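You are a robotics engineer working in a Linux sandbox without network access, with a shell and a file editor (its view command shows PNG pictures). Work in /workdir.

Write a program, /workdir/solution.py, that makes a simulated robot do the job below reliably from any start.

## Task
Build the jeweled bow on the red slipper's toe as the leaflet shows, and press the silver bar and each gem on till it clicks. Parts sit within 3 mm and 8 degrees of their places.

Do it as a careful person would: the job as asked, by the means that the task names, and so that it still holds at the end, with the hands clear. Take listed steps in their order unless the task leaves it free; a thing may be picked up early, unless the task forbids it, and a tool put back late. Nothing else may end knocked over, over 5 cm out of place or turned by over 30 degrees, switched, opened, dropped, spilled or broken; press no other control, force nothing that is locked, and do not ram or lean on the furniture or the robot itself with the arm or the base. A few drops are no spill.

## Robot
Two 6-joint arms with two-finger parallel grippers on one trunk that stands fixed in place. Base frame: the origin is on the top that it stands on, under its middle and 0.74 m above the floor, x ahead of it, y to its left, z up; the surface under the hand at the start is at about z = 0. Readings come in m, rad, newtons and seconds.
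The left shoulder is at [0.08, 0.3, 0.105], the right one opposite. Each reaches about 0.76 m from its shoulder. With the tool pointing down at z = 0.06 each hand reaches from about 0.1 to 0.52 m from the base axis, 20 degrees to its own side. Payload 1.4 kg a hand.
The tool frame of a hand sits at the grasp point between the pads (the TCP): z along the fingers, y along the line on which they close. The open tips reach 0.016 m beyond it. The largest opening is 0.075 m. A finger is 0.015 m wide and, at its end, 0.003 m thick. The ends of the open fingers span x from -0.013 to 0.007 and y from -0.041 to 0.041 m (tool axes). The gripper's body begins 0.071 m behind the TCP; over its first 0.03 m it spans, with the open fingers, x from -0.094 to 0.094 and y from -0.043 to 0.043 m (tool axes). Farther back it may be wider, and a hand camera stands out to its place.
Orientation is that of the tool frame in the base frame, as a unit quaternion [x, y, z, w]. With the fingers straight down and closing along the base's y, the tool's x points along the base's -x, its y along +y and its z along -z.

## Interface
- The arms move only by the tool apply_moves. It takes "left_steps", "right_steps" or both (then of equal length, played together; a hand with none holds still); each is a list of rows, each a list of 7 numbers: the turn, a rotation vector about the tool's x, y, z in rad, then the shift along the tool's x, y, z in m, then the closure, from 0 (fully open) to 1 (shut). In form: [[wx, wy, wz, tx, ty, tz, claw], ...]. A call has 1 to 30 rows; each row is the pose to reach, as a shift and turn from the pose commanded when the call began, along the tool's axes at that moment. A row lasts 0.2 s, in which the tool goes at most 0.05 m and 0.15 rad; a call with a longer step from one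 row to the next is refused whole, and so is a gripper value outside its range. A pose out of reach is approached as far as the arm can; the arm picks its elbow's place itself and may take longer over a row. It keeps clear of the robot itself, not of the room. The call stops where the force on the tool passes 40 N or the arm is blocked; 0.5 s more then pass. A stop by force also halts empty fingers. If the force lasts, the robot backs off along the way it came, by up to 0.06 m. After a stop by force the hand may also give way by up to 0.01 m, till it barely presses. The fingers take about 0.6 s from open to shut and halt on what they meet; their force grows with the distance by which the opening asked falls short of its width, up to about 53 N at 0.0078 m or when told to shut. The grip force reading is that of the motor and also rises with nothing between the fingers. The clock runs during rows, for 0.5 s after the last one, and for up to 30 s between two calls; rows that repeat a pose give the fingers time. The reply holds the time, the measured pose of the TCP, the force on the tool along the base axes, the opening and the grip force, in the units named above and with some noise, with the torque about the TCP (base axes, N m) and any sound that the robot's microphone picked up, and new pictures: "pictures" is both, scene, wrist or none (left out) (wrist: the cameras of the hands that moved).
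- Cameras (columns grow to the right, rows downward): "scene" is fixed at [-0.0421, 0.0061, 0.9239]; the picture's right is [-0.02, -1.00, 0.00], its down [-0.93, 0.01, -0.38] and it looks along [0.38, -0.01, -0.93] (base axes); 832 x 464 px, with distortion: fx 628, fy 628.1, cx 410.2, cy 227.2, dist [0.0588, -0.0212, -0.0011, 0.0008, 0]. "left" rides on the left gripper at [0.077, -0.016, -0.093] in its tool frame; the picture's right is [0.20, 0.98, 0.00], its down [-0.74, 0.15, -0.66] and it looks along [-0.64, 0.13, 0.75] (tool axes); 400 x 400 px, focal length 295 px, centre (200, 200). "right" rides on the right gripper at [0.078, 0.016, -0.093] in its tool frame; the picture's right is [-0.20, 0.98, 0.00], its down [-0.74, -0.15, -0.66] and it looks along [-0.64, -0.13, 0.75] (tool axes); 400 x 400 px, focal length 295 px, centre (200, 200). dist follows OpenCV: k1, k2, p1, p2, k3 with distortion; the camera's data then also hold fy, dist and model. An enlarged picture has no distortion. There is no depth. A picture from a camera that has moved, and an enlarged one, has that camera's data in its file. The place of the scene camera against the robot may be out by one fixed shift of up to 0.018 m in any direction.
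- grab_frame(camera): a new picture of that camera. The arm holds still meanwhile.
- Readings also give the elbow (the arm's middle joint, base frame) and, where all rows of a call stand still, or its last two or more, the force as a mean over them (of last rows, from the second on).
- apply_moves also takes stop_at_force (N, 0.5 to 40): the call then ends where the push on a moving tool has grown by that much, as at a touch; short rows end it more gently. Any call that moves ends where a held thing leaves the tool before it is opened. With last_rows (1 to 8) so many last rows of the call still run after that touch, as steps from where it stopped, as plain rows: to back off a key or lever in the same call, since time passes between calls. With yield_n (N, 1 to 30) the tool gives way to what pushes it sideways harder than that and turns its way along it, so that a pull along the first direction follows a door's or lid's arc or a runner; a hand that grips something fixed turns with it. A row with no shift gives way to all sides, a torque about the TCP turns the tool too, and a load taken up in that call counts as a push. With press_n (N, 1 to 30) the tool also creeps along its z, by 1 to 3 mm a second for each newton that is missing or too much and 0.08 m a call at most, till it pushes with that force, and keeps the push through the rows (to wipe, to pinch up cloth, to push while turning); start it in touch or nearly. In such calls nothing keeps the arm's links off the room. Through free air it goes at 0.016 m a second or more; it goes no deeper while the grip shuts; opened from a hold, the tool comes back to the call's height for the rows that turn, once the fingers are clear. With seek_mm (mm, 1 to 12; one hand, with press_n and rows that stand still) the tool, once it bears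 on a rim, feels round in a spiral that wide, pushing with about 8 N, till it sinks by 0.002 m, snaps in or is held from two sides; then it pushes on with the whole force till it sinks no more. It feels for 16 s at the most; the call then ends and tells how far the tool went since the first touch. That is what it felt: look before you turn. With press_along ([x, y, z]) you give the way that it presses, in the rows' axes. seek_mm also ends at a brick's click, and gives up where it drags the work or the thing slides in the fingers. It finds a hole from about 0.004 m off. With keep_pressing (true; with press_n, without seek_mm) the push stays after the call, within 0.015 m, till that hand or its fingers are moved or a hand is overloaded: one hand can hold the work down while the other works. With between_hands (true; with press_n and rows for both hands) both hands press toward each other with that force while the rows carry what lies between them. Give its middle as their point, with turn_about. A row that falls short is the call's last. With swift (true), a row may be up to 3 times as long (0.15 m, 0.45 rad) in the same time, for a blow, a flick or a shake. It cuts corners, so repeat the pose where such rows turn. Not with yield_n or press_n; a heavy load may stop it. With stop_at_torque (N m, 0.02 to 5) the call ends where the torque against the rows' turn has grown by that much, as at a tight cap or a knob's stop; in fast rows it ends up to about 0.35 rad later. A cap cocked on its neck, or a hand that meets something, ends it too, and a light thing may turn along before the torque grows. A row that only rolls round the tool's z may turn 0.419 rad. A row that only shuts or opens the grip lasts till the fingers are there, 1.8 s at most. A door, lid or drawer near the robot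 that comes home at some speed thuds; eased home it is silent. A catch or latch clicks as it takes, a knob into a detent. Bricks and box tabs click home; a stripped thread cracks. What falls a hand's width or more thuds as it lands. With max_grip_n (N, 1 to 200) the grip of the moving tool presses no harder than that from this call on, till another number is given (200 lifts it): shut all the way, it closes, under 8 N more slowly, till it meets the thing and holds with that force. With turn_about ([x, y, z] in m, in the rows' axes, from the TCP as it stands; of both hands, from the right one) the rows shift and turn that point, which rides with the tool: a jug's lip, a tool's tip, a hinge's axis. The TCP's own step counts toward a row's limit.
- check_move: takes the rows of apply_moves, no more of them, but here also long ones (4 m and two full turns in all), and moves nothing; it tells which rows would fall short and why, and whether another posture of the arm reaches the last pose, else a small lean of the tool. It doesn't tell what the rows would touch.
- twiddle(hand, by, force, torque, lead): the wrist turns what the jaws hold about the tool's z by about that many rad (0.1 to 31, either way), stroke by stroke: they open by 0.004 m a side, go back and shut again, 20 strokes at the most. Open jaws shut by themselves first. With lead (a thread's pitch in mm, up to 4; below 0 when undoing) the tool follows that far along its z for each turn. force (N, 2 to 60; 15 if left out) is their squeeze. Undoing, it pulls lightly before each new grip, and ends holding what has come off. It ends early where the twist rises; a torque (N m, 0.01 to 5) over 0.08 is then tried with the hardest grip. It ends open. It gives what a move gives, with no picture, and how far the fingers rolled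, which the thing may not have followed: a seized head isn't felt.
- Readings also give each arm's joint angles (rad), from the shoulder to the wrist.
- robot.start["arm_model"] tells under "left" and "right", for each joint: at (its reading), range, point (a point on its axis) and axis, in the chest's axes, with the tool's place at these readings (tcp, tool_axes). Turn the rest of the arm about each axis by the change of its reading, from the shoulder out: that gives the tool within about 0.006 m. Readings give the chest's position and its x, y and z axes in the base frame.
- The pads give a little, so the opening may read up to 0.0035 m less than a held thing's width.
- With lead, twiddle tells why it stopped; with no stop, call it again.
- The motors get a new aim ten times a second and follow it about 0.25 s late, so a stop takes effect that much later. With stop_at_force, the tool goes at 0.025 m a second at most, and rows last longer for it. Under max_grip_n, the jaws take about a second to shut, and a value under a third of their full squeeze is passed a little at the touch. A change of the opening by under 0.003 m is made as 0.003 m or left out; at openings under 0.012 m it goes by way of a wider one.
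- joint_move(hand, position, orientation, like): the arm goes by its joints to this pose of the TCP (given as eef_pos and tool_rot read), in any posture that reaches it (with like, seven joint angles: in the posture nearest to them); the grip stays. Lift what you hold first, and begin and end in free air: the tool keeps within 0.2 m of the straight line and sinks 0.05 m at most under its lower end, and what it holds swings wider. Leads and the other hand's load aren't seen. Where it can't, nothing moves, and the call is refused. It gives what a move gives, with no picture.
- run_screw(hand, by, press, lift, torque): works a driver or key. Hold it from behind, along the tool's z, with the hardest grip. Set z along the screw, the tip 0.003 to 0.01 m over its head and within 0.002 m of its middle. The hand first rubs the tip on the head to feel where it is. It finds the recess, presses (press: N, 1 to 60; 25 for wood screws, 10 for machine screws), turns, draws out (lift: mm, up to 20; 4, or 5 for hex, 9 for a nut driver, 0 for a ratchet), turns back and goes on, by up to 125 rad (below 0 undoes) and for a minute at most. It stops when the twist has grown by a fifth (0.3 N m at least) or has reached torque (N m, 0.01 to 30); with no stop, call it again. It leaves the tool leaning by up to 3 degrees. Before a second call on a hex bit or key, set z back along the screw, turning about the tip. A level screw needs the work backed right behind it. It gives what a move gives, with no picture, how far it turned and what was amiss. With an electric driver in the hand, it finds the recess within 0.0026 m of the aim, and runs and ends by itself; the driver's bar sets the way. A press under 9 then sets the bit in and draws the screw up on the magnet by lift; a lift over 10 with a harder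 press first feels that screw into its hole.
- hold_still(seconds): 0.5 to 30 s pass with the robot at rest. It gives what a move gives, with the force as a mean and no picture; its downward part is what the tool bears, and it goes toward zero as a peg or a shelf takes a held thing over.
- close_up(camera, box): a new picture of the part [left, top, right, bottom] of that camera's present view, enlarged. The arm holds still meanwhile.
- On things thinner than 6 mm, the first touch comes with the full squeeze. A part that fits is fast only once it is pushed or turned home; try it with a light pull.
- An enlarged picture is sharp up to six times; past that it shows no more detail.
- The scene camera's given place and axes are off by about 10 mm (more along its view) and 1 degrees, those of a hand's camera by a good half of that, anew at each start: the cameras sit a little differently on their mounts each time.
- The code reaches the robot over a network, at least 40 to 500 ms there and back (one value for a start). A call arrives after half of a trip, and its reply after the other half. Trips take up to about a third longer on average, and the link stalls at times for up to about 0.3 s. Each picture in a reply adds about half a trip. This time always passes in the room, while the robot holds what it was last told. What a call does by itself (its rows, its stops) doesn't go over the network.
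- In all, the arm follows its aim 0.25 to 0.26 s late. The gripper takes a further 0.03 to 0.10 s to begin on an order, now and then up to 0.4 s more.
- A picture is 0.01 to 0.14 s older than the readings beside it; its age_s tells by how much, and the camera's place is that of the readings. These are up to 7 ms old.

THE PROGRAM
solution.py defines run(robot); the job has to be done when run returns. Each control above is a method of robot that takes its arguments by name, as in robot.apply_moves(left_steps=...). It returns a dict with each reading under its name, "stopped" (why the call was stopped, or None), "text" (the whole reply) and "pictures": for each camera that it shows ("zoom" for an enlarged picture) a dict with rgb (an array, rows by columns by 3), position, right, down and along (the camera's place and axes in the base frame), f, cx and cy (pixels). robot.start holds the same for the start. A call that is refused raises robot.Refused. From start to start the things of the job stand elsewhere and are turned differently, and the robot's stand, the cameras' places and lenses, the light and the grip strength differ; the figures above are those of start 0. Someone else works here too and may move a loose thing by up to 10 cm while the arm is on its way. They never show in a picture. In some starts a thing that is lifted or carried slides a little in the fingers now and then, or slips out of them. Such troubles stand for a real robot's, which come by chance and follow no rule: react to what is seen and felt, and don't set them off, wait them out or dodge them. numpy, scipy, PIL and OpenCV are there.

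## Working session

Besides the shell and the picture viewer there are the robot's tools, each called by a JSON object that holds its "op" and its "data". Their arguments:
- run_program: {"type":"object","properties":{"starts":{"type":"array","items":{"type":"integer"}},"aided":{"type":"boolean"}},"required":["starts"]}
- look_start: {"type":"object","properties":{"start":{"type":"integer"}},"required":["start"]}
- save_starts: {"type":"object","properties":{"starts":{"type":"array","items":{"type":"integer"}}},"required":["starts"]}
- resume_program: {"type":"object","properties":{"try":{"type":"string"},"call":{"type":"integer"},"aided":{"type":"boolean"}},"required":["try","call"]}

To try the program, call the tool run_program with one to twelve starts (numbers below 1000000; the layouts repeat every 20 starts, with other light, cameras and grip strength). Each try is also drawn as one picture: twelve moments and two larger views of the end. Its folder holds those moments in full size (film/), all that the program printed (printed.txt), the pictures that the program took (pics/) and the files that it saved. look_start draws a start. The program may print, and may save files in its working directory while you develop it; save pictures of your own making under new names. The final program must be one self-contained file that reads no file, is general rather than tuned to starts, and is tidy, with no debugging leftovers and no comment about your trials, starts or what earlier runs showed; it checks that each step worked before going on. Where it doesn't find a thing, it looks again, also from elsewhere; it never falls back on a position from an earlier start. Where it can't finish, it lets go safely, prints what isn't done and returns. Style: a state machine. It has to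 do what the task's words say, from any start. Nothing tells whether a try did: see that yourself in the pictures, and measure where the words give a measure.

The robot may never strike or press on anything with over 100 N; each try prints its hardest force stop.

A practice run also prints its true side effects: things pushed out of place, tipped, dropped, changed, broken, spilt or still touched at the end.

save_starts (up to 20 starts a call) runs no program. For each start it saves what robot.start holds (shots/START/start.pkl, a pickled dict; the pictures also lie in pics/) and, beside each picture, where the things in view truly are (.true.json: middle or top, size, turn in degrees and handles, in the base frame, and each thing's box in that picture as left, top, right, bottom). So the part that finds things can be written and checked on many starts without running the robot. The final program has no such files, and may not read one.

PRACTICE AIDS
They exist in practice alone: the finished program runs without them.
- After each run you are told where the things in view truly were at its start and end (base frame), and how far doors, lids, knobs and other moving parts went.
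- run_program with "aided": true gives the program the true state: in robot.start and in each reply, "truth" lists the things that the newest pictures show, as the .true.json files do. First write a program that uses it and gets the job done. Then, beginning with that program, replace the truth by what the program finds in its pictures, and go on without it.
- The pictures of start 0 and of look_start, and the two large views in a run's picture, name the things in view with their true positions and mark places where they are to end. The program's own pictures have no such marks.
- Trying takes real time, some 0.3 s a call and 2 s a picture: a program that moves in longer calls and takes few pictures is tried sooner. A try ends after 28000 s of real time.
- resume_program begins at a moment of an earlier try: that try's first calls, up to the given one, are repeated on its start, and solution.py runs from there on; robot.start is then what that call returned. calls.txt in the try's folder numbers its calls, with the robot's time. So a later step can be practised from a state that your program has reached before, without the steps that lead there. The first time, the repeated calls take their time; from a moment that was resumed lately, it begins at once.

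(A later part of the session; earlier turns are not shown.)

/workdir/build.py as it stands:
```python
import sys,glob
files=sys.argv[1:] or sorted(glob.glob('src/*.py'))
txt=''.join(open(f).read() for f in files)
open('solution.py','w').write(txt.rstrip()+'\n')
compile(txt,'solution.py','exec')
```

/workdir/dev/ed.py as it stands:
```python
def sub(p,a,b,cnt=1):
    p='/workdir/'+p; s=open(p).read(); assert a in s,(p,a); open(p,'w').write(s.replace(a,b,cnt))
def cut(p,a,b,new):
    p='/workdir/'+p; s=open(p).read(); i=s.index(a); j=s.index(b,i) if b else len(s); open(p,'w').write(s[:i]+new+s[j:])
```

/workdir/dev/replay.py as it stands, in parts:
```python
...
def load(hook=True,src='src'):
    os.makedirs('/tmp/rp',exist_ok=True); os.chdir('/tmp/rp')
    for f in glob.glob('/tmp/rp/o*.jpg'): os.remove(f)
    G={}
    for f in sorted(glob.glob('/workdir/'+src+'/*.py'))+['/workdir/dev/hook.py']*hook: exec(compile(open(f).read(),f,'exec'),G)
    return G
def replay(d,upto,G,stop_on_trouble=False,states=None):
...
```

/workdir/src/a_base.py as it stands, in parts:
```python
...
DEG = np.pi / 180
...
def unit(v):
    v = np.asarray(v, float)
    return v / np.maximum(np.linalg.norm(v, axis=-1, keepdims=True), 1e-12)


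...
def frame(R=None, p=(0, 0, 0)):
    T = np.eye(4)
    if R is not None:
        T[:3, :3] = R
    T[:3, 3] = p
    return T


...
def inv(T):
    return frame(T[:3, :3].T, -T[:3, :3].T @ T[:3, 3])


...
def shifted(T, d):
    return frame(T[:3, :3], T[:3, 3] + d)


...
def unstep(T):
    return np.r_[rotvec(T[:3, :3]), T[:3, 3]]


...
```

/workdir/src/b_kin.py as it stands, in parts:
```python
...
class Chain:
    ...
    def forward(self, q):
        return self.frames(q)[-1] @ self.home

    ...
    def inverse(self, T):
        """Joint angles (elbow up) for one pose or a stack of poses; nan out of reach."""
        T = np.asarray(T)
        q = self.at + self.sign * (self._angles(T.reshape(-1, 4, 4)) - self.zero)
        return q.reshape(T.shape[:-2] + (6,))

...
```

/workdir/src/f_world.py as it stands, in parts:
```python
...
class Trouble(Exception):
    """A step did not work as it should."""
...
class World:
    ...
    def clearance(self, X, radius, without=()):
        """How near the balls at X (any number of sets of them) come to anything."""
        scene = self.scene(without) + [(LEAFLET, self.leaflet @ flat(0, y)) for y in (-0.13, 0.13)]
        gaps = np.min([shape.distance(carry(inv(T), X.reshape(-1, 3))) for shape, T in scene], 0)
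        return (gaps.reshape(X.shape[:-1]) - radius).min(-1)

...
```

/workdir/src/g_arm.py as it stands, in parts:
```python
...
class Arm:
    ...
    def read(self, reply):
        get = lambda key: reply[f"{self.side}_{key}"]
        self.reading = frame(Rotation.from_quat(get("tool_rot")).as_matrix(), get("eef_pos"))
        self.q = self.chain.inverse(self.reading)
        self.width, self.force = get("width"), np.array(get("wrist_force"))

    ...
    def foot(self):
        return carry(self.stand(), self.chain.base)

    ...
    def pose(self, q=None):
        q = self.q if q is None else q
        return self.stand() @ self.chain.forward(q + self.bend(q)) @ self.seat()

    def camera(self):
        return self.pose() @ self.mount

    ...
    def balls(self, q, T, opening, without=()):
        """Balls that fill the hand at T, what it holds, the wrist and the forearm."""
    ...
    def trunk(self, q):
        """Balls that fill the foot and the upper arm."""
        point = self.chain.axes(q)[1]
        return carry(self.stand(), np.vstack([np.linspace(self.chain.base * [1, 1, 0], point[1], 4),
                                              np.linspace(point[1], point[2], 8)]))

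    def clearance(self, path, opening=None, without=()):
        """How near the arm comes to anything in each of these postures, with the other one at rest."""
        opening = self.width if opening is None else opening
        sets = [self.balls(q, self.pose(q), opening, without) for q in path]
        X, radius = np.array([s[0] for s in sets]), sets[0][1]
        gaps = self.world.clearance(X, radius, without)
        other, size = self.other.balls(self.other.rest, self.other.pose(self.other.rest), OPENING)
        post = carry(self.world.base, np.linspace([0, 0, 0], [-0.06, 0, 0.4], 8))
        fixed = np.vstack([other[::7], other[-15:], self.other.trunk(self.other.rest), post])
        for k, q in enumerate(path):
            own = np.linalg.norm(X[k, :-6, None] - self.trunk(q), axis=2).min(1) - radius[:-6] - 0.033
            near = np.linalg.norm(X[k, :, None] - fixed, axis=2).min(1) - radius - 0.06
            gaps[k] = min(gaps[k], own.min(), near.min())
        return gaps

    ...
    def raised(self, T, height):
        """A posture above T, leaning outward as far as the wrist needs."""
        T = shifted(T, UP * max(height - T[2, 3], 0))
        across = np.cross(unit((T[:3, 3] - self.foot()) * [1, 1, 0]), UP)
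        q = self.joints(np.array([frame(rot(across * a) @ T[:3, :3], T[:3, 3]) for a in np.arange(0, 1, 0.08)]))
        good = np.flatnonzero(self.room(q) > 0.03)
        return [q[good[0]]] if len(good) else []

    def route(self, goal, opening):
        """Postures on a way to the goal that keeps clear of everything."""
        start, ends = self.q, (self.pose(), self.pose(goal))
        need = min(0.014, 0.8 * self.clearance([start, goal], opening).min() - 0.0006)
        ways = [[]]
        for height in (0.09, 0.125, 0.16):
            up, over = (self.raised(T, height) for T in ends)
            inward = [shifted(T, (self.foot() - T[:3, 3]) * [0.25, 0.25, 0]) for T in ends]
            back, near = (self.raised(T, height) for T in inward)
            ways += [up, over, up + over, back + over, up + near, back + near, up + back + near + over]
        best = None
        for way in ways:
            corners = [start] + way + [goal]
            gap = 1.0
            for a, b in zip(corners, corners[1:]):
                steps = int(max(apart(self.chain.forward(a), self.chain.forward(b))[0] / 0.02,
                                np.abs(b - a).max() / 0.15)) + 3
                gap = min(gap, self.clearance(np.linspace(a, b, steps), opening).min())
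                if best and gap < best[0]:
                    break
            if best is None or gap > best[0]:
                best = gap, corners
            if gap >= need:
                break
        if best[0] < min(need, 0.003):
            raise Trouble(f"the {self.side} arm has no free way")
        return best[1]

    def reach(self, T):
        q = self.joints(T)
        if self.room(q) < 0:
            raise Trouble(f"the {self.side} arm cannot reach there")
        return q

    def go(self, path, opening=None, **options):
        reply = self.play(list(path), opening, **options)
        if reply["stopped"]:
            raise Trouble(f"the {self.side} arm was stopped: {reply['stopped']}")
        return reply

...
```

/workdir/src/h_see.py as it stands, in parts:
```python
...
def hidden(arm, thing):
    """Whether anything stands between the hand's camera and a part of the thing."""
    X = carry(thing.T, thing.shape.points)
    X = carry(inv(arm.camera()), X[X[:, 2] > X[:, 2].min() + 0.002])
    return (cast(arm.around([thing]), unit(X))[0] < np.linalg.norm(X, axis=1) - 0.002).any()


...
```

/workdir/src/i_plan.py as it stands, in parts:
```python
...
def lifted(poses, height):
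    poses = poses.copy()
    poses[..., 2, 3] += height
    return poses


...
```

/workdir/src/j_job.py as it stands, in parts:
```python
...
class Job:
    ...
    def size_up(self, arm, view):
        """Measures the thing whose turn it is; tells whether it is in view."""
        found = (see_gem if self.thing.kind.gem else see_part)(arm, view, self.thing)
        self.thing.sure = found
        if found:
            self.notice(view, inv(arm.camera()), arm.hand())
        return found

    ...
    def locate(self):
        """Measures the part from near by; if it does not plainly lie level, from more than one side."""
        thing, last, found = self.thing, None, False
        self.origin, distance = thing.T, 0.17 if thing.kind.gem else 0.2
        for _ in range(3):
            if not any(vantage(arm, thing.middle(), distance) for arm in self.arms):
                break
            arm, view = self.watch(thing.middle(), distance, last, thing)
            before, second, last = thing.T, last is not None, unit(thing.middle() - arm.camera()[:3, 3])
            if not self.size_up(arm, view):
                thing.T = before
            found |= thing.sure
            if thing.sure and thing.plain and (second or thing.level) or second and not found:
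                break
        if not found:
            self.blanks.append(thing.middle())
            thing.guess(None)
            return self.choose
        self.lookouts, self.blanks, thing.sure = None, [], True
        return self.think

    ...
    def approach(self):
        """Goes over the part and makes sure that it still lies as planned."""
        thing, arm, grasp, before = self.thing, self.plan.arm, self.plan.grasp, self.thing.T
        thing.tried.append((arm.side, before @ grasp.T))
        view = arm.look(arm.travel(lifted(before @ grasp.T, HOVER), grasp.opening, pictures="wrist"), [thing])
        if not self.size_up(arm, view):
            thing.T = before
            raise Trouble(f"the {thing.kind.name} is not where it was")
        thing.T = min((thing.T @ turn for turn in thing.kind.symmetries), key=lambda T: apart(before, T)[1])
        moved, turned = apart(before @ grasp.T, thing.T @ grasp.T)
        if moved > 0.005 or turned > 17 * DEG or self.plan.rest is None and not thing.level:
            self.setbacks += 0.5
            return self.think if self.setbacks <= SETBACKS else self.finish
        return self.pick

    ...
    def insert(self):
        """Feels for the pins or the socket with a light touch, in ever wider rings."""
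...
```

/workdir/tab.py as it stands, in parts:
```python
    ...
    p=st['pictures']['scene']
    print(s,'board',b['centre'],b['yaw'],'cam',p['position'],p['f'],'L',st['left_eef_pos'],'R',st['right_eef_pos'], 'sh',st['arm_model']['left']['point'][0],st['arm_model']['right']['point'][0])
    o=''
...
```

View /workdir/v.png

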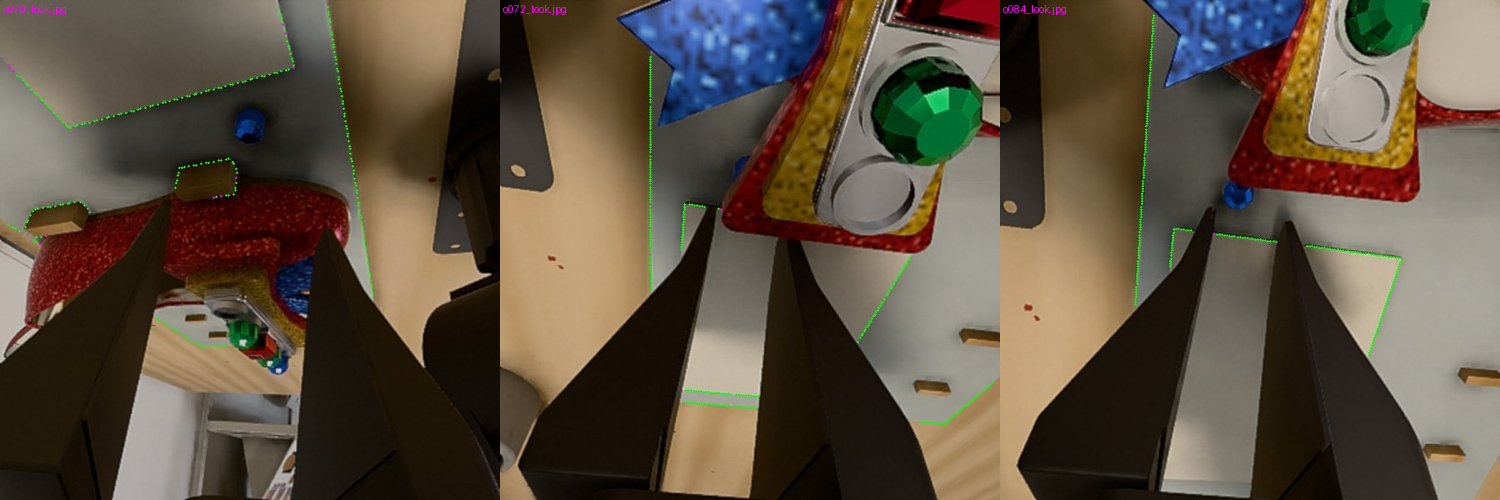

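```bash
cd /workdir && cat > dev/t16.py <<'EOF'
import sys; sys.path.insert(0,'/workdir/dev')
from replay import *
G=load(src='keep/src_019'); J=replay('runs/020_start8',198,G); globals().update(G)
L=pickle.load(open('/workdir/runs/020_start8/log.pkl','rb'))
arm=J.arms[0]
def own(q,op=.022):
    X,r=arm.balls(q,arm.pose(q),op)
    D=np.linalg.norm(X[:-6,None]-arm.trunk(q),axis=2)-r[:-6,None]-.033
    i,j=np.unravel_index(D.argmin(),D.shape); return D.min(),i,len(X),j,D.min(0)
res=[]
for e in L:
    r=e['reply']
    if 'left_tool_rot' in r:
        T=frame(Rotation.from_quat(r['left_tool_rot']).as_matrix(),r['left_eef_pos']); q=arm.chain.inverse(T)
        o=own(q); res.append((o[0],e['n'],o[1:4],q))
for r in sorted(res,key=lambda r:r[0])[:25]: print('%.1f'%(r[0]*1e3),r[1],r[2],r[3])
print(arm.chain.range, arm.chain.base)
for e in L[197:200]: print(e['reply']['text'][:600])
EOF
python3 dev/t16.py
```

```text
Setback: the blue gem is not where it was
Setback: the left arm has no free way
6.2 22 (np.int64(328), 342, np.int64(5)) [-0.04 -0.32  2.28  1.18  1.58 -0.06]
6.3 21 (np.int64(328), 342, np.int64(5)) [-0.04 -0.32  2.28  1.18  1.58 -0.06]
10.7 200 (np.int64(328), 342, np.int64(5)) [ 0.71 -0.15  2.36  1.08  1.62 -0.38]
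10.8 199 (np.int64(328), 342, np.int64(5)) [ 0.71 -0.15  2.36  1.08  1.62 -0.38]
11.4 201 (np.int64(328), 342, np.int64(5)) [ 0.71 -0.15  2.35  1.09  1.62 -0.38]
11.6 20 (np.int64(328), 342, np.int64(6)) [-0.04 -0.32  2.21  1.26  1.58 -0.06]
12.4 19 (np.int64(328), 342, np.int64(6)) [-0.04 -0.33  2.19  1.28  1.57 -0.06]
12.9 211 (np.int64(328), 342, np.int64(7)) [ 1.03 -0.49  2.09  1.5   1.91 -0.06]
15.3 17 (np.int64(328), 342, np.int64(6)) [-0.05 -0.33  2.17  1.29  1.56 -0.06]
18.0 197 (np.int64(328), 342, np.int64(6)) [ 0.71 -0.19  2.27  1.2   1.63 -0.37]
18.1 196 (np.int64(328), 342, np.int64(6)) [ 0.71 -0.19  2.27  1.2   1.63 -0.37]
18.7 202 (np.int64(328), 342, np.int64(6)) [ 0.71 -0.19  2.26  1.23  1.62 -0.38]
19.4 23 (np.int64(328), 342, np.int64(6)) [-0.03 -0.32  2.12  1.35  1.58 -0.06]
19.8 7 (np.int64(328), 342, np.int64(7)) [ 0.54 -0.56  2.03  1.47  1.55 -0.13]
21.8 24 (np.int64(328), 342, np.int64(7)) [-0.03 -0.32  2.1   1.37  1.58 -0.05]
22.8 16 (np.int64(328), 342, np.int64(6)) [-0.05 -0.33  2.11  1.34  1.57 -0.06]
34.5 189 (np.int64(328), 342, np.int64(7)) [ 0.76 -0.52  2.07  1.5   1.63 -0.47]
37.2 218 (np.int64(7), 342, np.int64(3)) [ 0.02 -0.44  2.18  1.49  1.49  0.57]
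38.7 215 (np.int64(328), 342, np.int64(5)) [ 0.97 -0.06  2.38  1.1   1.76 -0.6 ]
38.7 216 (np.int64(328), 342, np.int64(5)) [ 0.97 -0.06  2.38  1.1   1.76 -0.6 ]
40.1 190 (np.int64(320), 342, np.int64(3)) [ 0.77 -0.43  2.4   1.15  1.56 -0.84]
40.3 214 (np.int64(328), 342, np.int64(5)) [ 0.97 -0.07  2.37  1.12  1.76 -0.61]
41.8 207 (np.int64(320), 342, np.int64(3)) [ 0.75 -0.43  2.38  1.17  1.57 -0.85]
42.4 217 (np.int64(328), 342, np.int64(6)) [ 0.96 -0.11  2.31  1.22  1.76 -0.61]
44.4 212 (np.int64(328), 342, np.int64(6)) [ 0.98 -0.13  2.28  1.26  1.77 -0.6 ]
[[-2.58  3.02]
 [-1.54  2.06]
 [ 0.03  3.05]
 [-1.54  1.54]
 [ 0.03  3.11]
 [-2.06  2.06]] [0.06 0.3  0.06]
5.97 times; it has an f, cx and cy of its own
t: 497.0
left_eef_pos: [0.1802, 0.228, 0.0378]
left_tool_rot: [0.519, 0.852, 0.035, -0.068]
left_wrist_force: [0.3, 0.6, 0.7]
left_wrist_torque: [0.0, 0.08, -0.02]
left_width: 0.0223
left_grip_force: 0.0
left_joint angles: [0.71, -0.15, 0.0, 2.356, 1.08, 1.618, -0.379]
left_elbow: [0.0449, 0.313, 0.3661]
left hand out of reach, approached as far as the arm can: row 5 (row 5: the arm would meet the robot's body; short by 0.005 m and 0.035 rad)
right_eef_pos: [0.3056, -0.2963, 0.193]
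right_tool_rot: [0.007, 0.998, 0.004, 0.063]
right_wrist_force: [0.4, -0.8, 0.0]
right_wrist_torque: [0.03, -0.08
t: 497.8
left_eef_pos: [0.1801, 0.228, 0.0377]
left_tool_rot: [0.518, 0.852, 0.035, -0.069]
left_wrist_force: [0.2, 0.6, 2.2]
left_wrist_torque: [0.03, 0.09, -0.02]
left_width: 0.0223
left_grip_force: 0.1
left_joint angles: [0.712, -0.15, 0.0, 2.356, 1.08, 1.618, -0.379]
left_elbow: [0.0449, 0.313, 0.3661]
left hand out of reach, approached as far as the arm can: row 1 (row 1: the arm would meet the robot's body; short by 0.005 m and 0.035 rad)
right_eef_pos: [0.3056, -0.2963, 0.193]
right_tool_rot: [0.007, 0.998, 0.004, 0.063]
right_wrist_force: [1.0, 0.1, 0.4]
right_wrist_torque: [0.0, 0.0, 
```

```bash
cd /workdir && grep -l check_move runs/*/calls.txt runs/*/solution.py 2>/dev/null | head; grep -h -i -A3 "check" runs/00[1-9]*/printed.txt | head -30; cat dev/exp6.py
```

```text
runs/004_start0/calls.txt
runs/004_start0/solution.py
def run(robot):
    robot=Spy(robot); J=JOB[0]=Job(robot); J.survey(); A=J.arms[1]
    ch=A.chain; K0=np.array([80,80,80,10,10,10.]); rows=[]
    for yaw in (0,90):
        T=pose(.30,-.3,.035,yaw); A.play(A.sweep([A.aimed(),ch.inverse(T)]),0.0)
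        A.play([ch.inverse(lifted(T,-.003*k)) for k in range(1,14)],stop_at_force=5)
        q=A.q; tip=carry(ch.forward(q),[0,0,TIP]); Jv=ch.jacobian(q,tip)[3:]; say('contact',tip*1e3)
        for F in [(0,0,-6),(0,0,-16),(3,0,-16),(-3,0,-16),(0,3,-16),(0,-3,-16),(0,0,-28),(0,0,-3)]:
            a,b=A.aimed(),q+Jv.T@F/K0; sh=SHIVER*[1,1,-1,1,1,1]
            r=A.play([a+(b-a)*min(k/4,1)+sh*(-1)**k*max(0,1-k/10) for k in range(1,14)])
            Fm=np.array(r['right_mean force']); J2=ch.jacobian(A.q,carry(A.reading,[0,0,TIP]))[3:]
            say(F,'F',Fm,'tq',r['right_wrist_torque'],'tip',(carry(A.reading,[0,0,TIP])-tip)*1e3,'rot',dv(A.reading,ch.forward(q))[3:],'err',((b-A.q)*1e3).round(0),r['stopped']); rows.append(np.r_[b-A.q,-J2.T@Fm])
        A.play(A.sweep([A.aimed(),ch.inverse(T)]))
    rows=np.array(rows)
    for j in range(6):
        k,c=np.polyfit(rows[:,6+j],rows[:,j],1); say(j,'K %.1f'%(1/k),'off %.1f'%(c*1e3),'rms %.1f'%(1e3*np.std(rows[:,j]-k*rows[:,6+j])))
    save()
```

```bash
cd /workdir && grep -n -B3 -A6 check_move runs/004_start0/solution.py | head -60; head -c 2500 runs/004_start0/printed.txt; ls runs/004_start0
```

```text
25-        for s in [1]*8+[-1]*14+[1]*6:
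26-            d=np.zeros(3); d[ax]=s*0.001
27-            mv(d)
28:    print(robot.check_move(left_steps=[[0,0,0,0,-0.5,0,0]])['text'])
29:    print(robot.check_move(left_steps=[[0,0,0,0,-0.3,0,0]]))
30-    r=robot.hold_still(seconds=2); print(r['text'])
31-    t=time.time(); r=robot.grab_frame(camera='left'); print(r['text'],time.time()-t)
32-    t=time.time(); r=robot.close_up(camera='left',box=[100,100,300,300]); print(r['text'],time.time()-t,r['pictures']['zoom']['rgb'].shape, r.keys())
33-    t=time.time(); r=robot.close_up(camera='left',box=[0,0,400,400]); print(r['text'],time.time()-t,r['pictures']['zoom']['rgb'].shape)
34-    t=time.time(); r=robot.close_up(camera='left',box=[0,100,400,200]); print(r['text'],time.time()-t,r['pictures']['zoom']['rgb'].shape)
cmd [0. 0. 0.] meas [-0.1 -0.3  0. ] rot [0. 0. 0.] F [0.5, 0.7, 0.1] t 0.8 [0.01, 0.443, 0.0, 1.319, 1.395, 1.564, 0.012] 0.48
t: 0.8
left_eef_pos: [0.3974, 0.2948, 0.1163]
left_tool_rot: [-0.002, 1.0, -0.004, -0.008]
left_wrist_force: [0.5, 0.7, 0.1]
left_mean force: [-0.17, -0.22, -0.13]
left_wrist_torque: [-0.02, -0.01, -0.03]
left_width: 0.0751
left_grip_force: 0.1
left_joint angles: [0.01, 0.443, 0.0, 1.319, 1.395, 1.564, 0.012]
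left_elbow: [0.193, 0.2991, 0.344]
right_eef_pos: [0.3944, -0.2958, 0.1234]
right_tool_rot: [0.002, 1.0, 0.004, -0.019]
right_wrist_force: [-0.8, 0.8, -0.2]
right_mean force: [0.2, -0.1, -0.01]
right_wrist_torque: [-0.01, 0.0, 0.05]
right_width: 0.0751
right_grip_force: 0.0
right_joint angles: [0.007, 0.456, 0.0, 1.276, 1.449, 1.564, 0.01]
right_elbow: [0.196, -0.299, 0.342]
left joints allow a turn about the tool's z of: [2.094, -2.094]
chest position: [-0.0001, 0.0, 0.1052]
chest axes: [[1.0, 0.0, 0.0], [0.0, 1.0, 0.0], [0.0, 0.0, 1.0]]
dict_keys(['stopped', 'text', 't', 'left_eef_pos', 'left_tool_rot', 'left_wrist_force', 'left_mean force', 'left_wrist_torque', 'left_width', 'left_grip_force', 'left_joint angles', 'left_elbow', 'right_eef_pos', 'right_tool_rot', 'right_wrist_force', 'right_mean force', 'right_wrist_torque', 'right_width', 'right_grip_force', 'right_joint angles', 'right_elbow', "left joints allow a turn about the tool's z of", 'chest position', 'chest axes', 'pictures'])
cmd [80.  0.  0.] meas [79.2   0.81  0.26] rot [-0.    0.57  0.11] F [5.7, -0.4, 1.5] t 1.9 [0.01, 0.138, 0.0, 1.712, 1.316, 1.564, 0.012] 0.71
cmd [80.  0.  0.] meas [79.5   0.82  0.27] rot [-0.    0.57  0.11] F [4.1, -0.8, 1.4] t 2.8 [0.01, 0.138, 0.0, 1.712, 1.318, 1.564, 0.012] 0.50
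cmd [80.  0.  0.] meas [79.5   0.82  0.27] rot [-0.    0.57  0.11] F [4.3, -0.5, 1.8] t 3.5 [0.01, 0.138, 0.0, 1.712, 1.318, 1.564, 0.012] 0.49
axis 0
cmd [81.  0.  0.] meas [80.21  1.12  0.08] rot [-0.    0.46  0.11] F [6.2, 0.0, 2.5] t 4.3 [0.01, 0.133, 0.0, 1.717, 1.316, 1.564, 0.012] 0.52
cmd [82.  0.  0.] meas [80.9   1.12  0.39] rot [-0.12  0.57  0.11] F [3.6, -0.2, 1.4] t 5.1 [0.01, 0.133, 0.0, 1.721, 1.316, 1.564, 0.012] 0.47
cmd [83.  0.  0.] meas [82.39  0.43  1.02] rot [-0.12  0.57  0.23] F [4.8, 0.1, 1.9] t 5.9 [0.012, 0.126, 0.0, 1.731, 1.311, 1.564, 0.012] 1.53
cmd [84.  0.  0.] meas [83.29  0.84  1.03] rot [-0.12  0.57  0.11] F [4.4, 1.0, 2.1] t 6.6 [0.01, 0.122, 0.0, 1.733, 1.312, 1.564, 0.012] 0.68
cmd [85.  0.  0.] meas [84.4   0.74  0.65]calls.txt
film
film.png
pics
printed.txt
solution.py
```

```bash
cd /workdir && grep -n -i -E "short|reach|would" runs/004_start0/printed.txt | cut -c1-700
```

```text
115:left hand would fall short: row 1 (row 1: joint 4 at its end (1 is at the shoulder); short by 0.19 m and 0.0 rad; no clear posture reaches the last pose from here; it does with the tool turned by [-0.367, -0.367, 0.0] rad about the base axes)
116:{'stopped': None, 'text': 'every row is in reach', 'every row is in reach': '', 'pictures': {}}
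```

```bash
cd /workdir && cat > dev/t16.py <<'EOF'
import sys; sys.path.insert(0,'/workdir/dev')
from replay import *
G=load(src='keep/src_019')
A=G['Arm']; _route=A.route
def route(self,goal,opening):
    try: return _route(self,goal,opening)
    except G['Trouble']:
        print('start,goal',self.clearance([self.q,goal],opening),opening, self.clearance([goal],.022))
        for h in (0.09,.125,.16):
            o=self.raised(self.pose(goal),h)
            print(h,self.clearance(np.linspace(o[0],goal,8),opening).round(4), self.clearance(np.linspace(self.q,o[0],8),opening).round(4))
        raise
A.route=route
J=replay('runs/020_start8',198,G)
EOF
python3 dev/t16.py
```

```text
Setback: the blue gem is not where it was
start,goal [0.02 0.01] 0.0503 [0.01]
0.09 [0.01 0.01 0.01 0.01 0.01 0.01 0.01 0.01] [ 0.02  0.02  0.01  0.02 -0.02 -0.01  0.01  0.01]
0.125 [0.03 0.02 0.02 0.01 0.01 0.01 0.01 0.01] [ 0.02  0.02  0.02  0.02 -0.01  0.    0.02  0.03]
0.16 [0.05 0.04 0.03 0.02 0.01 0.01 0.01 0.01] [ 0.02  0.02  0.03  0.03 -0.    0.    0.04  0.05]
Setback: the left arm has no free way
```

```bash
cd /workdir && cat > /tmp/e.py <<'EOF'
exec(open('/workdir/dev/ed.py').read())
sub('src/g_arm.py',"""        for height in (0.09, 0.125, 0.16):
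            up, over = (self.raised(T, height) for T in ends)
            inward = [shifted(T, (self.foot() - T[:3, 3]) * [0.25, 0.25, 0]) for T in ends]
            back, near = (self.raised(T, height) for T in inward)
""","""        outward = [(T[:3, 3] - self.foot()) * [1, 1, 0] for T in ends]
        handy = [shifted(T, max(0.75 * np.linalg.norm(d), 0.23) * unit(d) - d) for T, d in zip(ends, outward)]
        for height in (0.09, 0.125, 0.16, 0.2):
            up, over = (self.raised(T, height) for T in ends)
            back, near = (self.raised(T, height) for T in handy)
""")
sub('src/g_arm.py',"radius[:-6] - 0.033","radius[:-6] - 0.043")
sub('src/g_arm.py',"""    def go(self, path,""","""    def allowed(self, T):
        \"\"\"Whether the robot lets the hand go straight to T without meeting its own body.\"\"\"
        row = [*map(float, unstep(inv(self.aim) @ self.chain.forward(self.reach(T)))), 0.5]
        return "body" not in self.robot.check_move(**{f"{self.side}_steps": [row]})["text"]

    def go(self, path,""")
sub('src/h_see.py','''    """Whether anything stands between the hand's camera and a part of the thing."""''','''    """The share of a thing that other things hide from the hand's camera."""''')
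sub('src/h_see.py',"np.linalg.norm(X, axis=1) - 0.002).any()","np.linalg.norm(X, axis=1) - 0.002).mean()")
sub('src/j_job.py',"""        if not self.size_up(arm, view):
            thing.T = before
            raise Trouble(f"the {thing.kind.name} is not where it was")
""","""        if not (thing.sure and hidden(arm, thing) > 0.55 or self.size_up(arm, view)):
            thing.T = before
            raise Trouble(f"the {thing.kind.name} is not where it was")
""")
sub('src/j_job.py',"""        if moved > 0.005 or turned > 17 * DEG or self.plan.rest is None and not thing.level:
""","""        if (moved > 0.005 or turned > 17 * DEG or self.plan.rest is None and not thing.level
                or not arm.allowed(lifted(thing.T @ grasp.T, -0.001))):
""")
EOF
python3 /tmp/e.py; python3 dev/t8.py 3 8 16 2>&1 | cut -c1-150
```

```text
/workdir/dev/t8.py:34: RuntimeWarning: invalid value encountered in arccos
  out+=' | %s c%.1f lean%.0f %.1fs'%(p.arm.side[0],p.cost,np.arccos(-T[2,2])/DEG,time.time()-t)
layout 3 [0.26, 0.31]
  ribbon     ( -65  125 t  0) vL- | l c3.0 lean10 0.1s
  large bow  (  65  190 t  0) vL- | l c2.3 lean0 0.1s
  small bow  (  75 -190 t  0) vLR | l c2.3 lean0 0.1s
  silver bar ( -50  220 t  0) vL- | l c2.3 lean0 0.2s
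  red gem    ( -18 -121 t  0) vLR | l c0.6 lean0 0.2s
  green gem  ( -48 -241 t  0) vLR | l c0.5 lean0 0.7s
  green gem  (-167 -183 t  0) vLR | l c0.6 lean0 0.7s
  blue gem   (  40 -293 t  0) vLR | l c0.3 lean0 0.3s
  blue gem   ( 109   71 t  0) vL- | l c0.5 lean0 0.4s
layout 8 [0.26, 0.31]
  ribbon     ( -65  125 t  0) vL- | l c3.0 lean10 0.1s
  large bow  (  65  190 t  0) vL- | l c2.3 lean0 0.1s
  small bow  (  75 -190 t  0) vLR | l c2.3 lean0 0.1s
  silver bar ( -50  220 t  0) vL- | l c2.3 lean0 0.2s
  red gem    ( 147 -189 t180) vLR | l c25.5 lean40 0.4s ->(-30 -155 t105) | l c21.2 lean0 0.4s ->(-30 -155 t95) | l c6.2 lean30 0.5s ->(-30 -155 t25) 
  green gem  (  12 -270 t  0) vLR | l c0.5 lean0 0.7s
  green gem  ( -97 -225 t  0) vLR | l c0.6 leannan 0.7s
  blue gem   ( -80  -75 t  0) vLR | l c0.3 lean0 0.5s
  blue gem   (  29  -67 t  0) vL- | l c0.5 lean0 0.5s
layout 16 [0.26, 0.26]
  ribbon     ( -65  125 t  0) vL- | l c1.4 lean0 0.1s
  large bow  (  65  190 t  0) vL- | l c2.0 lean0 0.2s
  small bow  (  75 -190 t  0) vLR | l c2.0 lean0 0.1s
  silver bar ( -50  220 t  0) vL- | l c2.0 lean0 0.1s
  red gem    ( -26 -132 t  0) vLR | l c0.4 lean0 0.2s
  green gem  (-112 -255 t  0) vLR | l c0.9 lean0 1.3s
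  green gem  ( -95 -202 t  0) vLR | l c0.1 lean0 0.6s
  blue gem   (  62 -263 t  0) vLR | l c0.7 lean0 1.0s
  blue gem   ( -11   89 t  0) vL- | l c0.0 lean0 0.6s
```

```bash
cd /workdir && python3 build.py src/*.py dev/hook.py
```

```text
(no output)
```

{"op": "run_program", "data": {"starts": [102,103,104,106,107,109,110,114,116,117,118,119], "aided": true}}

```text
start 102: the program ran to its end; ended at 433 s after 195 calls; force stops 0; side effects: none; picture: runs/021_start102/film.png
truly, at the start (base frame, m): ribbon tail piece middle [0.295, 0.335, 0.023], turned -90.0 degrees; large bow middle [0.425, 0.4, 0.024], turned -90.0 degrees; small bow middle [0.435, 0.02, 0.023], turned -90.0 degrees; setting bar middle [0.31, 0.43, 0.024], turned 0.0 degrees; square gem middle [0.409, 0.286, 0.018], turned -69.0 degrees; round gem middle [0.293, -0.042, 0.021], turned -75.0 degrees; round gem middle [0.326, -0.066, 0.018], turned -170.0 degrees; round gem middle [0.233, -0.019, 0.006], turned -88.0 degrees; flat glitter slipper middle [0.36, 0.21, 0.048], turned -90.0 degrees; bow work board middle [0.36, 0.21, 0.014], turned -90.0 degrees; bow leaflet middle [0.607, 0.225, 0.133], turned -86.0 degrees
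truly, at the end (base frame, m): ribbon tail piece middle [0.279, 0.211, 0.064], turned -91.0 degrees; large bow middle [0.299, 0.211, 0.07], turned -91.0 degrees; small bow middle [0.299, 0.211, 0.077], turned -91.0 degrees; setting bar middle [0.299, 0.211, 0.085], turned -91.0 degrees; square gem middle [0.299, 0.211, 0.092], turned -1.0 degrees; round gem middle [0.298, 0.191, 0.092], turned -47.0 degrees; round gem middle [0.299, 0.23, 0.092], turned -107.0 degrees; round gem middle [0.299, 0.248, 0.092], turned -167.0 degrees; round gem middle [0.298, 0.174, 0.092], turned -166.0 degrees; flat glitter slipper middle [0.361, 0.21, 0.048], turned -91.0 degrees; bow work board middle [0.36, 0.21, 0.014], turned -90.0 degrees; bow leaflet middle [0.607, 0.225, 0.133], turned -86.0 degrees

start 103: the program ran to its end; ended at 438 s after 184 calls; force stops 0; side effects: none; picture: runs/021_start103/film.png
truly, at the start (base frame, m): ribbon tail piece middle [0.195, 0.435, 0.023], turned -90.0 degrees; large bow middle [0.325, 0.5, 0.024], turned -90.0 degrees; small bow middle [0.335, 0.12, 0.023], turned -90.0 degrees; setting bar middle [0.21, 0.53, 0.024], turned 0.0 degrees; square gem middle [0.242, 0.189, 0.021], turned 122.0 degrees; round gem middle [0.093, 0.127, 0.006], turned 58.0 degrees; round gem middle [0.369, 0.381, 0.018], turned -95.0 degrees; bow leaflet middle [0.501, 0.324, 0.133], turned -89.0 degrees; flat glitter slipper middle [0.26, 0.31, 0.048], turned -90.0 degrees; bow work board middle [0.26, 0.31, 0.014], turned -90.0 degrees
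truly, at the end (base frame, m): ribbon tail piece middle [0.18, 0.311, 0.064], turned -91.0 degrees; large bow middle [0.2, 0.311, 0.07], turned -91.0 degrees; small bow middle [0.2, 0.311, 0.077], turned 91.0 degrees; setting bar middle [0.2, 0.31, 0.085], turned 90.0 degrees; square gem middle [0.2, 0.31, 0.092], turned -90.0 degrees; round gem middle [0.2, 0.33, 0.092], turned 46.0 degrees; round gem middle [0.2, 0.291, 0.092], turned -75.0 degrees; round gem middle [0.2, 0.273, 0.092], turned -165.0 degrees; round gem middle [0.2, 0.347, 0.092], turned -133.0 degrees; flat glitter slipper middle [0.262, 0.31, 0.048], turned -90.0 degrees; bow work board middle [0.26, 0.31, 0.014], turned -90.0 degrees; bow leaflet middle [0.501, 0.324, 0.133], turned -89.0 degrees

start 104: the program ran to its end; ended at 612 s after 254 calls; force stops 0; side effects: none; picture: runs/021_start104/film.png
truly, at the start (base frame, m): ribbon tail piece middle [0.295, 0.435, 0.023], turned -90.0 degrees; large bow middle [0.425, 0.5, 0.024], turned -90.0 degrees; small bow middle [0.435, 0.12, 0.023], turned -90.0 degrees; setting bar middle [0.31, 0.53, 0.024], turned 0.0 degrees; square gem middle [0.496, 0.146, 0.006], turned 159.0 degrees; round gem middle [0.231, 0.13, 0.006], turned 45.0 degrees; round gem middle [0.363, 0.036, 0.018], turned -132.0 degrees; round gem middle [0.421, 0.044, 0.018], turned 162.0 degrees; round gem middle [0.404, 0.39, 0.018], turned -85.0 degrees; flat glitter slipper middle [0.36, 0.31, 0.048], turned -90.0 degrees; bow work board middle [0.36, 0.31, 0.014], turned -90.0 degrees
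truly, at the end (base frame, m): ribbon tail piece middle [0.274, 0.308, 0.064], turned -89.0 degrees; large bow middle [0.294, 0.309, 0.07], turned -89.0 degrees; small bow middle [0.294, 0.309, 0.077], turned -89.0 degrees; setting bar middle [0.294, 0.309, 0.085], turned -88.0 degrees; square gem middle [0.294, 0.309, 0.092], turned 92.0 degrees; round gem middle [0.295, 0.29, 0.092], turned 136.0 degrees; round gem middle [0.294, 0.329, 0.092], turned -14.0 degrees; round gem middle [0.296, 0.272, 0.092], turned 17.0 degrees; round gem middle [0.293, 0.346, 0.092], turned -102.0 degrees; flat glitter slipper middle [0.356, 0.311, 0.048], turned -89.0 degrees; bow work board middle [0.36, 0.31, 0.014], turned -90.0 degrees

start 106: the program ran to its end; ended at 520 s after 220 calls; force stops 0; side effects: none; picture: runs/021_start106/film.png
truly, at the start (base frame, m): ribbon tail piece middle [0.245, 0.185, 0.023], turned -90.0 degrees; large bow middle [0.375, 0.25, 0.024], turned -90.0 degrees; small bow middle [0.385, -0.13, 0.023], turned -90.0 degrees; setting bar middle [0.26, 0.28, 0.024], turned 0.0 degrees; square gem middle [0.368, -0.052, 0.018], turned 178.0 degrees; round gem middle [0.192, -0.126, 0.018], turned -116.0 degrees; round gem middle [0.343, -0.196, 0.018], turned -43.0 degrees; round gem middle [0.182, -0.06, 0.006], turned 98.0 degrees; round gem middle [0.401, 0.167, 0.018], turned 60.0 degrees; bow leaflet middle [0.555, 0.119, 0.133], turned -91.0 degrees; flat glitter slipper middle [0.31, 0.06, 0.048], turned -90.0 degrees; bow work board middle [0.31, 0.06, 0.014], turned -90.0 degrees
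truly, at the end (base frame, m): ribbon tail piece middle [0.227, 0.06, 0.064], turned -89.0 degrees; large bow middle [0.248, 0.06, 0.07], turned 91.0 degrees; small bow middle [0.247, 0.06, 0.077], turned -89.0 degrees; setting bar middle [0.247, 0.06, 0.085], turned -91.0 degrees; square gem middle [0.247, 0.06, 0.092], turned 179.0 degrees; round gem middle [0.247, 0.04, 0.092], turned 134.0 degrees; round gem middle [0.248, 0.079, 0.092], turned 14.0 degrees; round gem middle [0.247, 0.023, 0.092], turned -75.0 degrees; round gem middle [0.248, 0.097, 0.092], turned -16.0 degrees; flat glitter slipper middle [0.309, 0.06, 0.048], turned -90.0 degrees; bow work board middle [0.31, 0.06, 0.014], turned -90.0 degrees; bow leaflet middle [0.555, 0.119, 0.133], turned -91.0 degrees

start 107: the program ran to its end; ended at 506 s after 219 calls; force stops 0; side effects: none; picture: runs/021_start107/film.png
truly, at the start (base frame, m): ribbon tail piece middle [0.295, 0.335, 0.023], turned -90.0 degrees; large bow middle [0.425, 0.4, 0.024], turned -90.0 degrees; small bow middle [0.435, 0.02, 0.023], turned -90.0 degrees; setting bar middle [0.31, 0.43, 0.024], turned 0.0 degrees; square gem middle [0.386, 0.127, 0.018], turned -86.0 degrees; round gem middle [0.268, 0.019, 0.021], turned 157.0 degrees; round gem middle [0.32, -0.018, 0.021], turned -66.0 degrees; round gem middle [0.395, -0.115, 0.006], turned -45.0 degrees; round gem middle [0.476, -0.003, 0.018], turned -168.0 degrees; flat glitter slipper middle [0.36, 0.21, 0.048], turned -90.0 degrees; bow work board middle [0.36, 0.21, 0.014], turned -90.0 degrees; bow leaflet middle [0.62, 0.23, 0.133], turned -88.0 degrees
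truly, at the end (base frame, m): ribbon tail piece middle [0.278, 0.212, 0.064], turned -92.0 degrees; large bow middle [0.298, 0.211, 0.07], turned -92.0 degrees; small bow middle [0.298, 0.211, 0.077], turned -91.0 degrees; setting bar middle [0.298, 0.211, 0.085], turned -91.0 degrees; square gem middle [0.298, 0.211, 0.092], turned -1.0 degrees; round gem middle [0.298, 0.231, 0.092], turned -15.0 degrees; round gem middle [0.298, 0.192, 0.092], turned -46.0 degrees; round gem middle [0.298, 0.174, 0.092], turned 76.0 degrees; round gem middle [0.298, 0.248, 0.092], turned -165.0 degrees; flat glitter slipper middle [0.36, 0.209, 0.048], turned -92.0 degrees; bow work board middle [0.36, 0.21, 0.014], turned -90.0 degrees; bow leaflet middle [0.62, 0.23, 0.133], turned -88.0 degrees

start 109: the program ran to its end; ended at 408 s after 181 calls; force stops 0; side effects: none; picture: runs/021_start109/film.png
truly, at the start (base frame, m): ribbon tail piece middle [0.295, 0.385, 0.023], turned -90.0 degrees; large bow middle [0.425, 0.45, 0.024], turned -90.0 degrees; small bow middle [0.435, 0.07, 0.023], turned -90.0 degrees; setting bar middle [0.31, 0.48, 0.024], turned 0.0 degrees; square gem middle [0.341, 0.157, 0.021], turned -26.0 degrees; round gem middle [0.292, -0.012, 0.018], turned 65.0 degrees; round gem middle [0.285, 0.173, 0.018], turned 119.0 degrees; round gem middle [0.259, 0.111, 0.021], turned -95.0 degrees; round gem middle [0.369, 0.347, 0.018], turned 110.0 degrees; flat glitter slipper middle [0.36, 0.26, 0.048], turned -90.0 degrees; bow work board middle [0.36, 0.26, 0.014], turned -90.0 degrees; bow leaflet middle [0.619, 0.347, 0.133], turned -90.0 degrees
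truly, at the end (base frame, m): ribbon tail piece middle [0.277, 0.259, 0.064], turned -91.0 degrees; large bow middle [0.297, 0.258, 0.07], turned -90.0 degrees; small bow middle [0.297, 0.258, 0.077], turned -90.0 degrees; setting bar middle [0.297, 0.259, 0.085], turned -89.0 degrees; square gem middle [0.297, 0.259, 0.092], turned 91.0 degrees; round gem middle [0.297, 0.278, 0.092], turned -73.0 degrees; round gem middle [0.297, 0.239, 0.092], turned 137.0 degrees; round gem middle [0.297, 0.222, 0.092], turned 105.0 degrees; round gem middle [0.297, 0.296, 0.092], turned 75.0 degrees; flat glitter slipper middle [0.359, 0.258, 0.048], turned -90.0 degrees; bow work board middle [0.36, 0.26, 0.014], turned -90.0 degrees; bow leaflet middle [0.619, 0.347, 0.133], turned -90.0 degrees

start 110: the program ran to its end; ended at 665 s after 271 calls; force stops 0; side effects: none; picture: runs/021_start110/film.png
truly, at the start (base frame, m): ribbon tail piece middle [0.295, 0.335, 0.023], turned -90.0 degrees; large bow middle [0.425, 0.4, 0.024], turned -90.0 degrees; small bow middle [0.435, 0.02, 0.023], turned -90.0 degrees; setting bar middle [0.31, 0.43, 0.024], turned 0.0 degrees; square gem middle [0.396, 0.102, 0.018], turned 90.0 degrees; round gem middle [0.439, -0.069, 0.018], turned 4.0 degrees; round gem middle [0.313, 0.103, 0.021], turned -117.0 degrees; flat glitter slipper middle [0.36, 0.21, 0.048], turned -90.0 degrees; bow work board middle [0.36, 0.21, 0.014], turned -90.0 degrees; bow leaflet middle [0.621, 0.251, 0.133], turned -92.0 degrees
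truly, at the end (base frame, m): ribbon tail piece middle [0.279, 0.215, 0.064], turned -93.0 degrees; large bow middle [0.299, 0.214, 0.07], turned -93.0 degrees; small bow middle [0.299, 0.214, 0.077], turned -93.0 degrees; setting bar middle [0.299, 0.213, 0.085], turned -92.0 degrees; square gem middle [0.299, 0.213, 0.092], turned 178.0 degrees; round gem middle [0.299, 0.233, 0.092], turned 13.0 degrees; round gem middle [0.298, 0.194, 0.092], turned 41.0 degrees; round gem middle [0.297, 0.176, 0.092], turned 168.0 degrees; round gem middle [0.3, 0.25, 0.092], turned -165.0 degrees; flat glitter slipper middle [0.361, 0.211, 0.048], turned -92.0 degrees; bow work board middle [0.36, 0.21, 0.014], turned -90.0 degrees; bow leaflet middle [0.621, 0.251, 0.133], turned -92.0 degrees
Setback: the hand did not get the blue gem

start 114: the program ran to its end; ended at 405 s after 181 calls; force stops 0; side effects: none; picture: runs/021_start114/film.png
truly, at the start (base frame, m): ribbon tail piece middle [0.295, 0.385, 0.023], turned -90.0 degrees; large bow middle [0.425, 0.45, 0.024], turned -90.0 degrees; small bow middle [0.435, 0.07, 0.023], turned -90.0 degrees; setting bar middle [0.31, 0.48, 0.024], turned 0.0 degrees; square gem middle [0.381, 0.101, 0.018], turned -11.0 degrees; round gem middle [0.292, 0.179, 0.018], turned -29.0 degrees; round gem middle [0.45, -0.001, 0.018], turned -1.0 degrees; round gem middle [0.413, 0.358, 0.018], turned 12.0 degrees; flat glitter slipper middle [0.36, 0.26, 0.048], turned -90.0 degrees; bow work board middle [0.36, 0.26, 0.014], turned -90.0 degrees; bow leaflet middle [0.601, 0.294, 0.133], turned -91.0 degrees
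truly, at the end (base frame, m): ribbon tail piece middle [0.276, 0.261, 0.064], turned -90.0 degrees; large bow middle [0.296, 0.26, 0.07], turned -89.0 degrees; small bow middle [0.296, 0.26, 0.077], turned -89.0 degrees; setting bar middle [0.296, 0.26, 0.085], turned -88.0 degrees; square gem middle [0.296, 0.26, 0.092], turned 92.0 degrees; round gem middle [0.296, 0.28, 0.092], turned 169.0 degrees; round gem middle [0.297, 0.241, 0.092], turned -43.0 degrees; round gem middle [0.298, 0.223, 0.092], turned -162.0 degrees; round gem middle [0.295, 0.297, 0.092], turned -14.0 degrees; flat glitter slipper middle [0.358, 0.26, 0.048], turned -90.0 degrees; bow work board middle [0.36, 0.26, 0.014], turned -90.0 degrees; bow leaflet middle [0.601, 0.294, 0.133], turned -91.0 degrees

start 116: the program ran to its end; ended at 403 s after 176 calls; force stops 0; side effects: none; picture: runs/021_start116/film.png
truly, at the start (base frame, m): ribbon tail piece middle [0.195, 0.385, 0.023], turned -90.0 degrees; large bow middle [0.325, 0.45, 0.024], turned -90.0 degrees; small bow middle [0.335, 0.07, 0.023], turned -90.0 degrees; setting bar middle [0.21, 0.48, 0.024], turned 0.0 degrees; square gem middle [0.234, 0.128, 0.021], turned 143.0 degrees; round gem middle [0.148, 0.005, 0.018], turned 55.0 degrees; round gem middle [0.165, 0.058, 0.021], turned 165.0 degrees; round gem middle [0.322, -0.003, 0.018], turned -25.0 degrees; round gem middle [0.249, 0.349, 0.018], turned -149.0 degrees; flat glitter slipper middle [0.26, 0.26, 0.048], turned -90.0 degrees; bow work board middle [0.26, 0.26, 0.014], turned -90.0 degrees
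truly, at the end (base frame, m): ribbon tail piece middle [0.181, 0.258, 0.064], turned -89.0 degrees; large bow middle [0.202, 0.259, 0.07], turned 91.0 degrees; small bow middle [0.202, 0.259, 0.077], turned -89.0 degrees; setting bar middle [0.201, 0.258, 0.085], turned -90.0 degrees; square gem middle [0.201, 0.258, 0.092], turned 90.0 degrees; round gem middle [0.201, 0.278, 0.092], turned 165.0 degrees; round gem middle [0.201, 0.239, 0.092], turned -135.0 degrees; round gem middle [0.201, 0.295, 0.092], turned -15.0 degrees; round gem middle [0.202, 0.221, 0.092], turned 136.0 degrees; flat glitter slipper middle [0.263, 0.259, 0.048], turned -89.0 degrees; bow work board middle [0.26, 0.26, 0.014], turned -90.0 degrees

start 117: the program ran to its end; ended at 467 s after 202 calls; force stops 0; side effects: none; picture: runs/021_start117/film.png
truly, at the start (base frame, m): ribbon tail piece middle [0.295, 0.435, 0.023], turned -90.0 degrees; large bow middle [0.425, 0.5, 0.024], turned -90.0 degrees; small bow middle [0.435, 0.12, 0.023], turned -90.0 degrees; setting bar middle [0.31, 0.53, 0.024], turned 0.0 degrees; square gem middle [0.331, 0.228, 0.018], turned 46.0 degrees; round gem middle [0.426, -0.025, 0.006], turned 43.0 degrees; round gem middle [0.257, 0.172, 0.021], turned -114.0 degrees; round gem middle [0.373, 0.008, 0.006], turned 135.0 degrees; round gem middle [0.365, 0.384, 0.018], turned -128.0 degrees; flat glitter slipper middle [0.36, 0.31, 0.048], turned -90.0 degrees; bow work board middle [0.36, 0.31, 0.014], turned -90.0 degrees
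truly, at the end (base frame, m): ribbon tail piece middle [0.277, 0.312, 0.064], turned -92.0 degrees; large bow middle [0.297, 0.312, 0.07], turned -91.0 degrees; small bow middle [0.297, 0.312, 0.077], turned -91.0 degrees; setting bar middle [0.297, 0.311, 0.085], turned -91.0 degrees; square gem middle [0.297, 0.311, 0.092], turned 179.0 degrees; round gem middle [0.297, 0.331, 0.092], turned -75.0 degrees; round gem middle [0.297, 0.292, 0.092], turned -76.0 degrees; round gem middle [0.297, 0.274, 0.092], turned 75.0 degrees; round gem middle [0.298, 0.348, 0.092], turned -74.0 degrees; flat glitter slipper middle [0.359, 0.31, 0.048], turned -91.0 degrees; bow work board middle [0.36, 0.31, 0.014], turned -90.0 degrees

start 118: the program ran to its end; ended at 477 s after 182 calls; force stops 0; side effects: none; picture: runs/021_start118/film.png
truly, at the start (base frame, m): ribbon tail piece middle [0.245, 0.285, 0.023], turned -90.0 degrees; large bow middle [0.375, 0.35, 0.024], turned -90.0 degrees; small bow middle [0.385, -0.03, 0.023], turned -90.0 degrees; setting bar middle [0.26, 0.38, 0.024], turned 0.0 degrees; square gem middle [0.361, 0.073, 0.018], turned -108.0 degrees; round gem middle [0.193, -0.02, 0.018], turned 57.0 degrees; round gem middle [0.235, -0.058, 0.021], turned 127.0 degrees; round gem middle [0.261, -0.103, 0.018], turned 77.0 degrees; round gem middle [0.427, 0.001, 0.018], turned 28.0 degrees; flat glitter slipper middle [0.31, 0.16, 0.048], turned -90.0 degrees; bow work board middle [0.31, 0.16, 0.014], turned -90.0 degrees; bow leaflet middle [0.571, 0.08, 0.133], turned -88.0 degrees
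truly, at the end (base frame, m): ribbon tail piece middle [0.229, 0.158, 0.064], turned -90.0 degrees; large bow middle [0.249, 0.158, 0.07], turned 90.0 degrees; small bow middle [0.248, 0.158, 0.077], turned -88.0 degrees; setting bar middle [0.249, 0.158, 0.085], turned -88.0 degrees; square gem middle [0.249, 0.158, 0.092], turned -178.0 degrees; round gem middle [0.248, 0.178, 0.092], turned 167.0 degrees; round gem middle [0.249, 0.139, 0.092], turned 167.0 degrees; round gem middle [0.25, 0.121, 0.092], turned -43.0 degrees; round gem middle [0.247, 0.195, 0.092], turned -134.0 degrees; flat glitter slipper middle [0.311, 0.159, 0.048], turned -89.0 degrees; bow work board middle [0.31, 0.16, 0.014], turned -90.0 degrees; bow leaflet middle [0.571, 0.08, 0.133], turned -88.0 degrees

start 119: the program ran to its end; ended at 518 s after 217 calls; force stops 0; side effects: none; picture: runs/021_start119/film.png
truly, at the start (base frame, m): ribbon tail piece middle [0.295, 0.335, 0.023], turned -90.0 degrees; large bow middle [0.425, 0.4, 0.024], turned -90.0 degrees; small bow middle [0.435, 0.02, 0.023], turned -90.0 degrees; setting bar middle [0.31, 0.43, 0.024], turned 0.0 degrees; square gem middle [0.398, 0.097, 0.018], turned -144.0 degrees; round gem middle [0.428, -0.091, 0.006], turned -49.0 degrees; round gem middle [0.386, -0.039, 0.018], turned 149.0 degrees; round gem middle [0.346, -0.02, 0.021], turned -70.0 degrees; round gem middle [0.413, 0.315, 0.018], turned -64.0 degrees; flat glitter slipper middle [0.36, 0.21, 0.048], turned -90.0 degrees; bow work board middle [0.36, 0.21, 0.014], turned -90.0 degrees; bow leaflet middle [0.606, 0.26, 0.133], turned -87.0 degrees
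truly, at the end (base frame, m): ribbon tail piece middle [0.277, 0.213, 0.064], turned -92.0 degrees; large bow middle [0.297, 0.212, 0.07], turned -92.0 degrees; small bow middle [0.297, 0.212, 0.077], turned -92.0 degrees; setting bar middle [0.297, 0.212, 0.085], turned -91.0 degrees; square gem middle [0.297, 0.212, 0.092], turned 179.0 degrees; round gem middle [0.297, 0.232, 0.092], turned -77.0 degrees; round gem middle [0.296, 0.193, 0.092], turned -166.0 degrees; round gem middle [0.296, 0.175, 0.092], turned -47.0 degrees; round gem middle [0.297, 0.249, 0.092], turned -45.0 degrees; flat glitter slipper middle [0.359, 0.21, 0.048], turned -92.0 degrees; bow work board middle [0.36, 0.21, 0.014], turned -90.0 degrees; bow leaflet middle [0.606, 0.26, 0.133], turned -87.0 degrees
```

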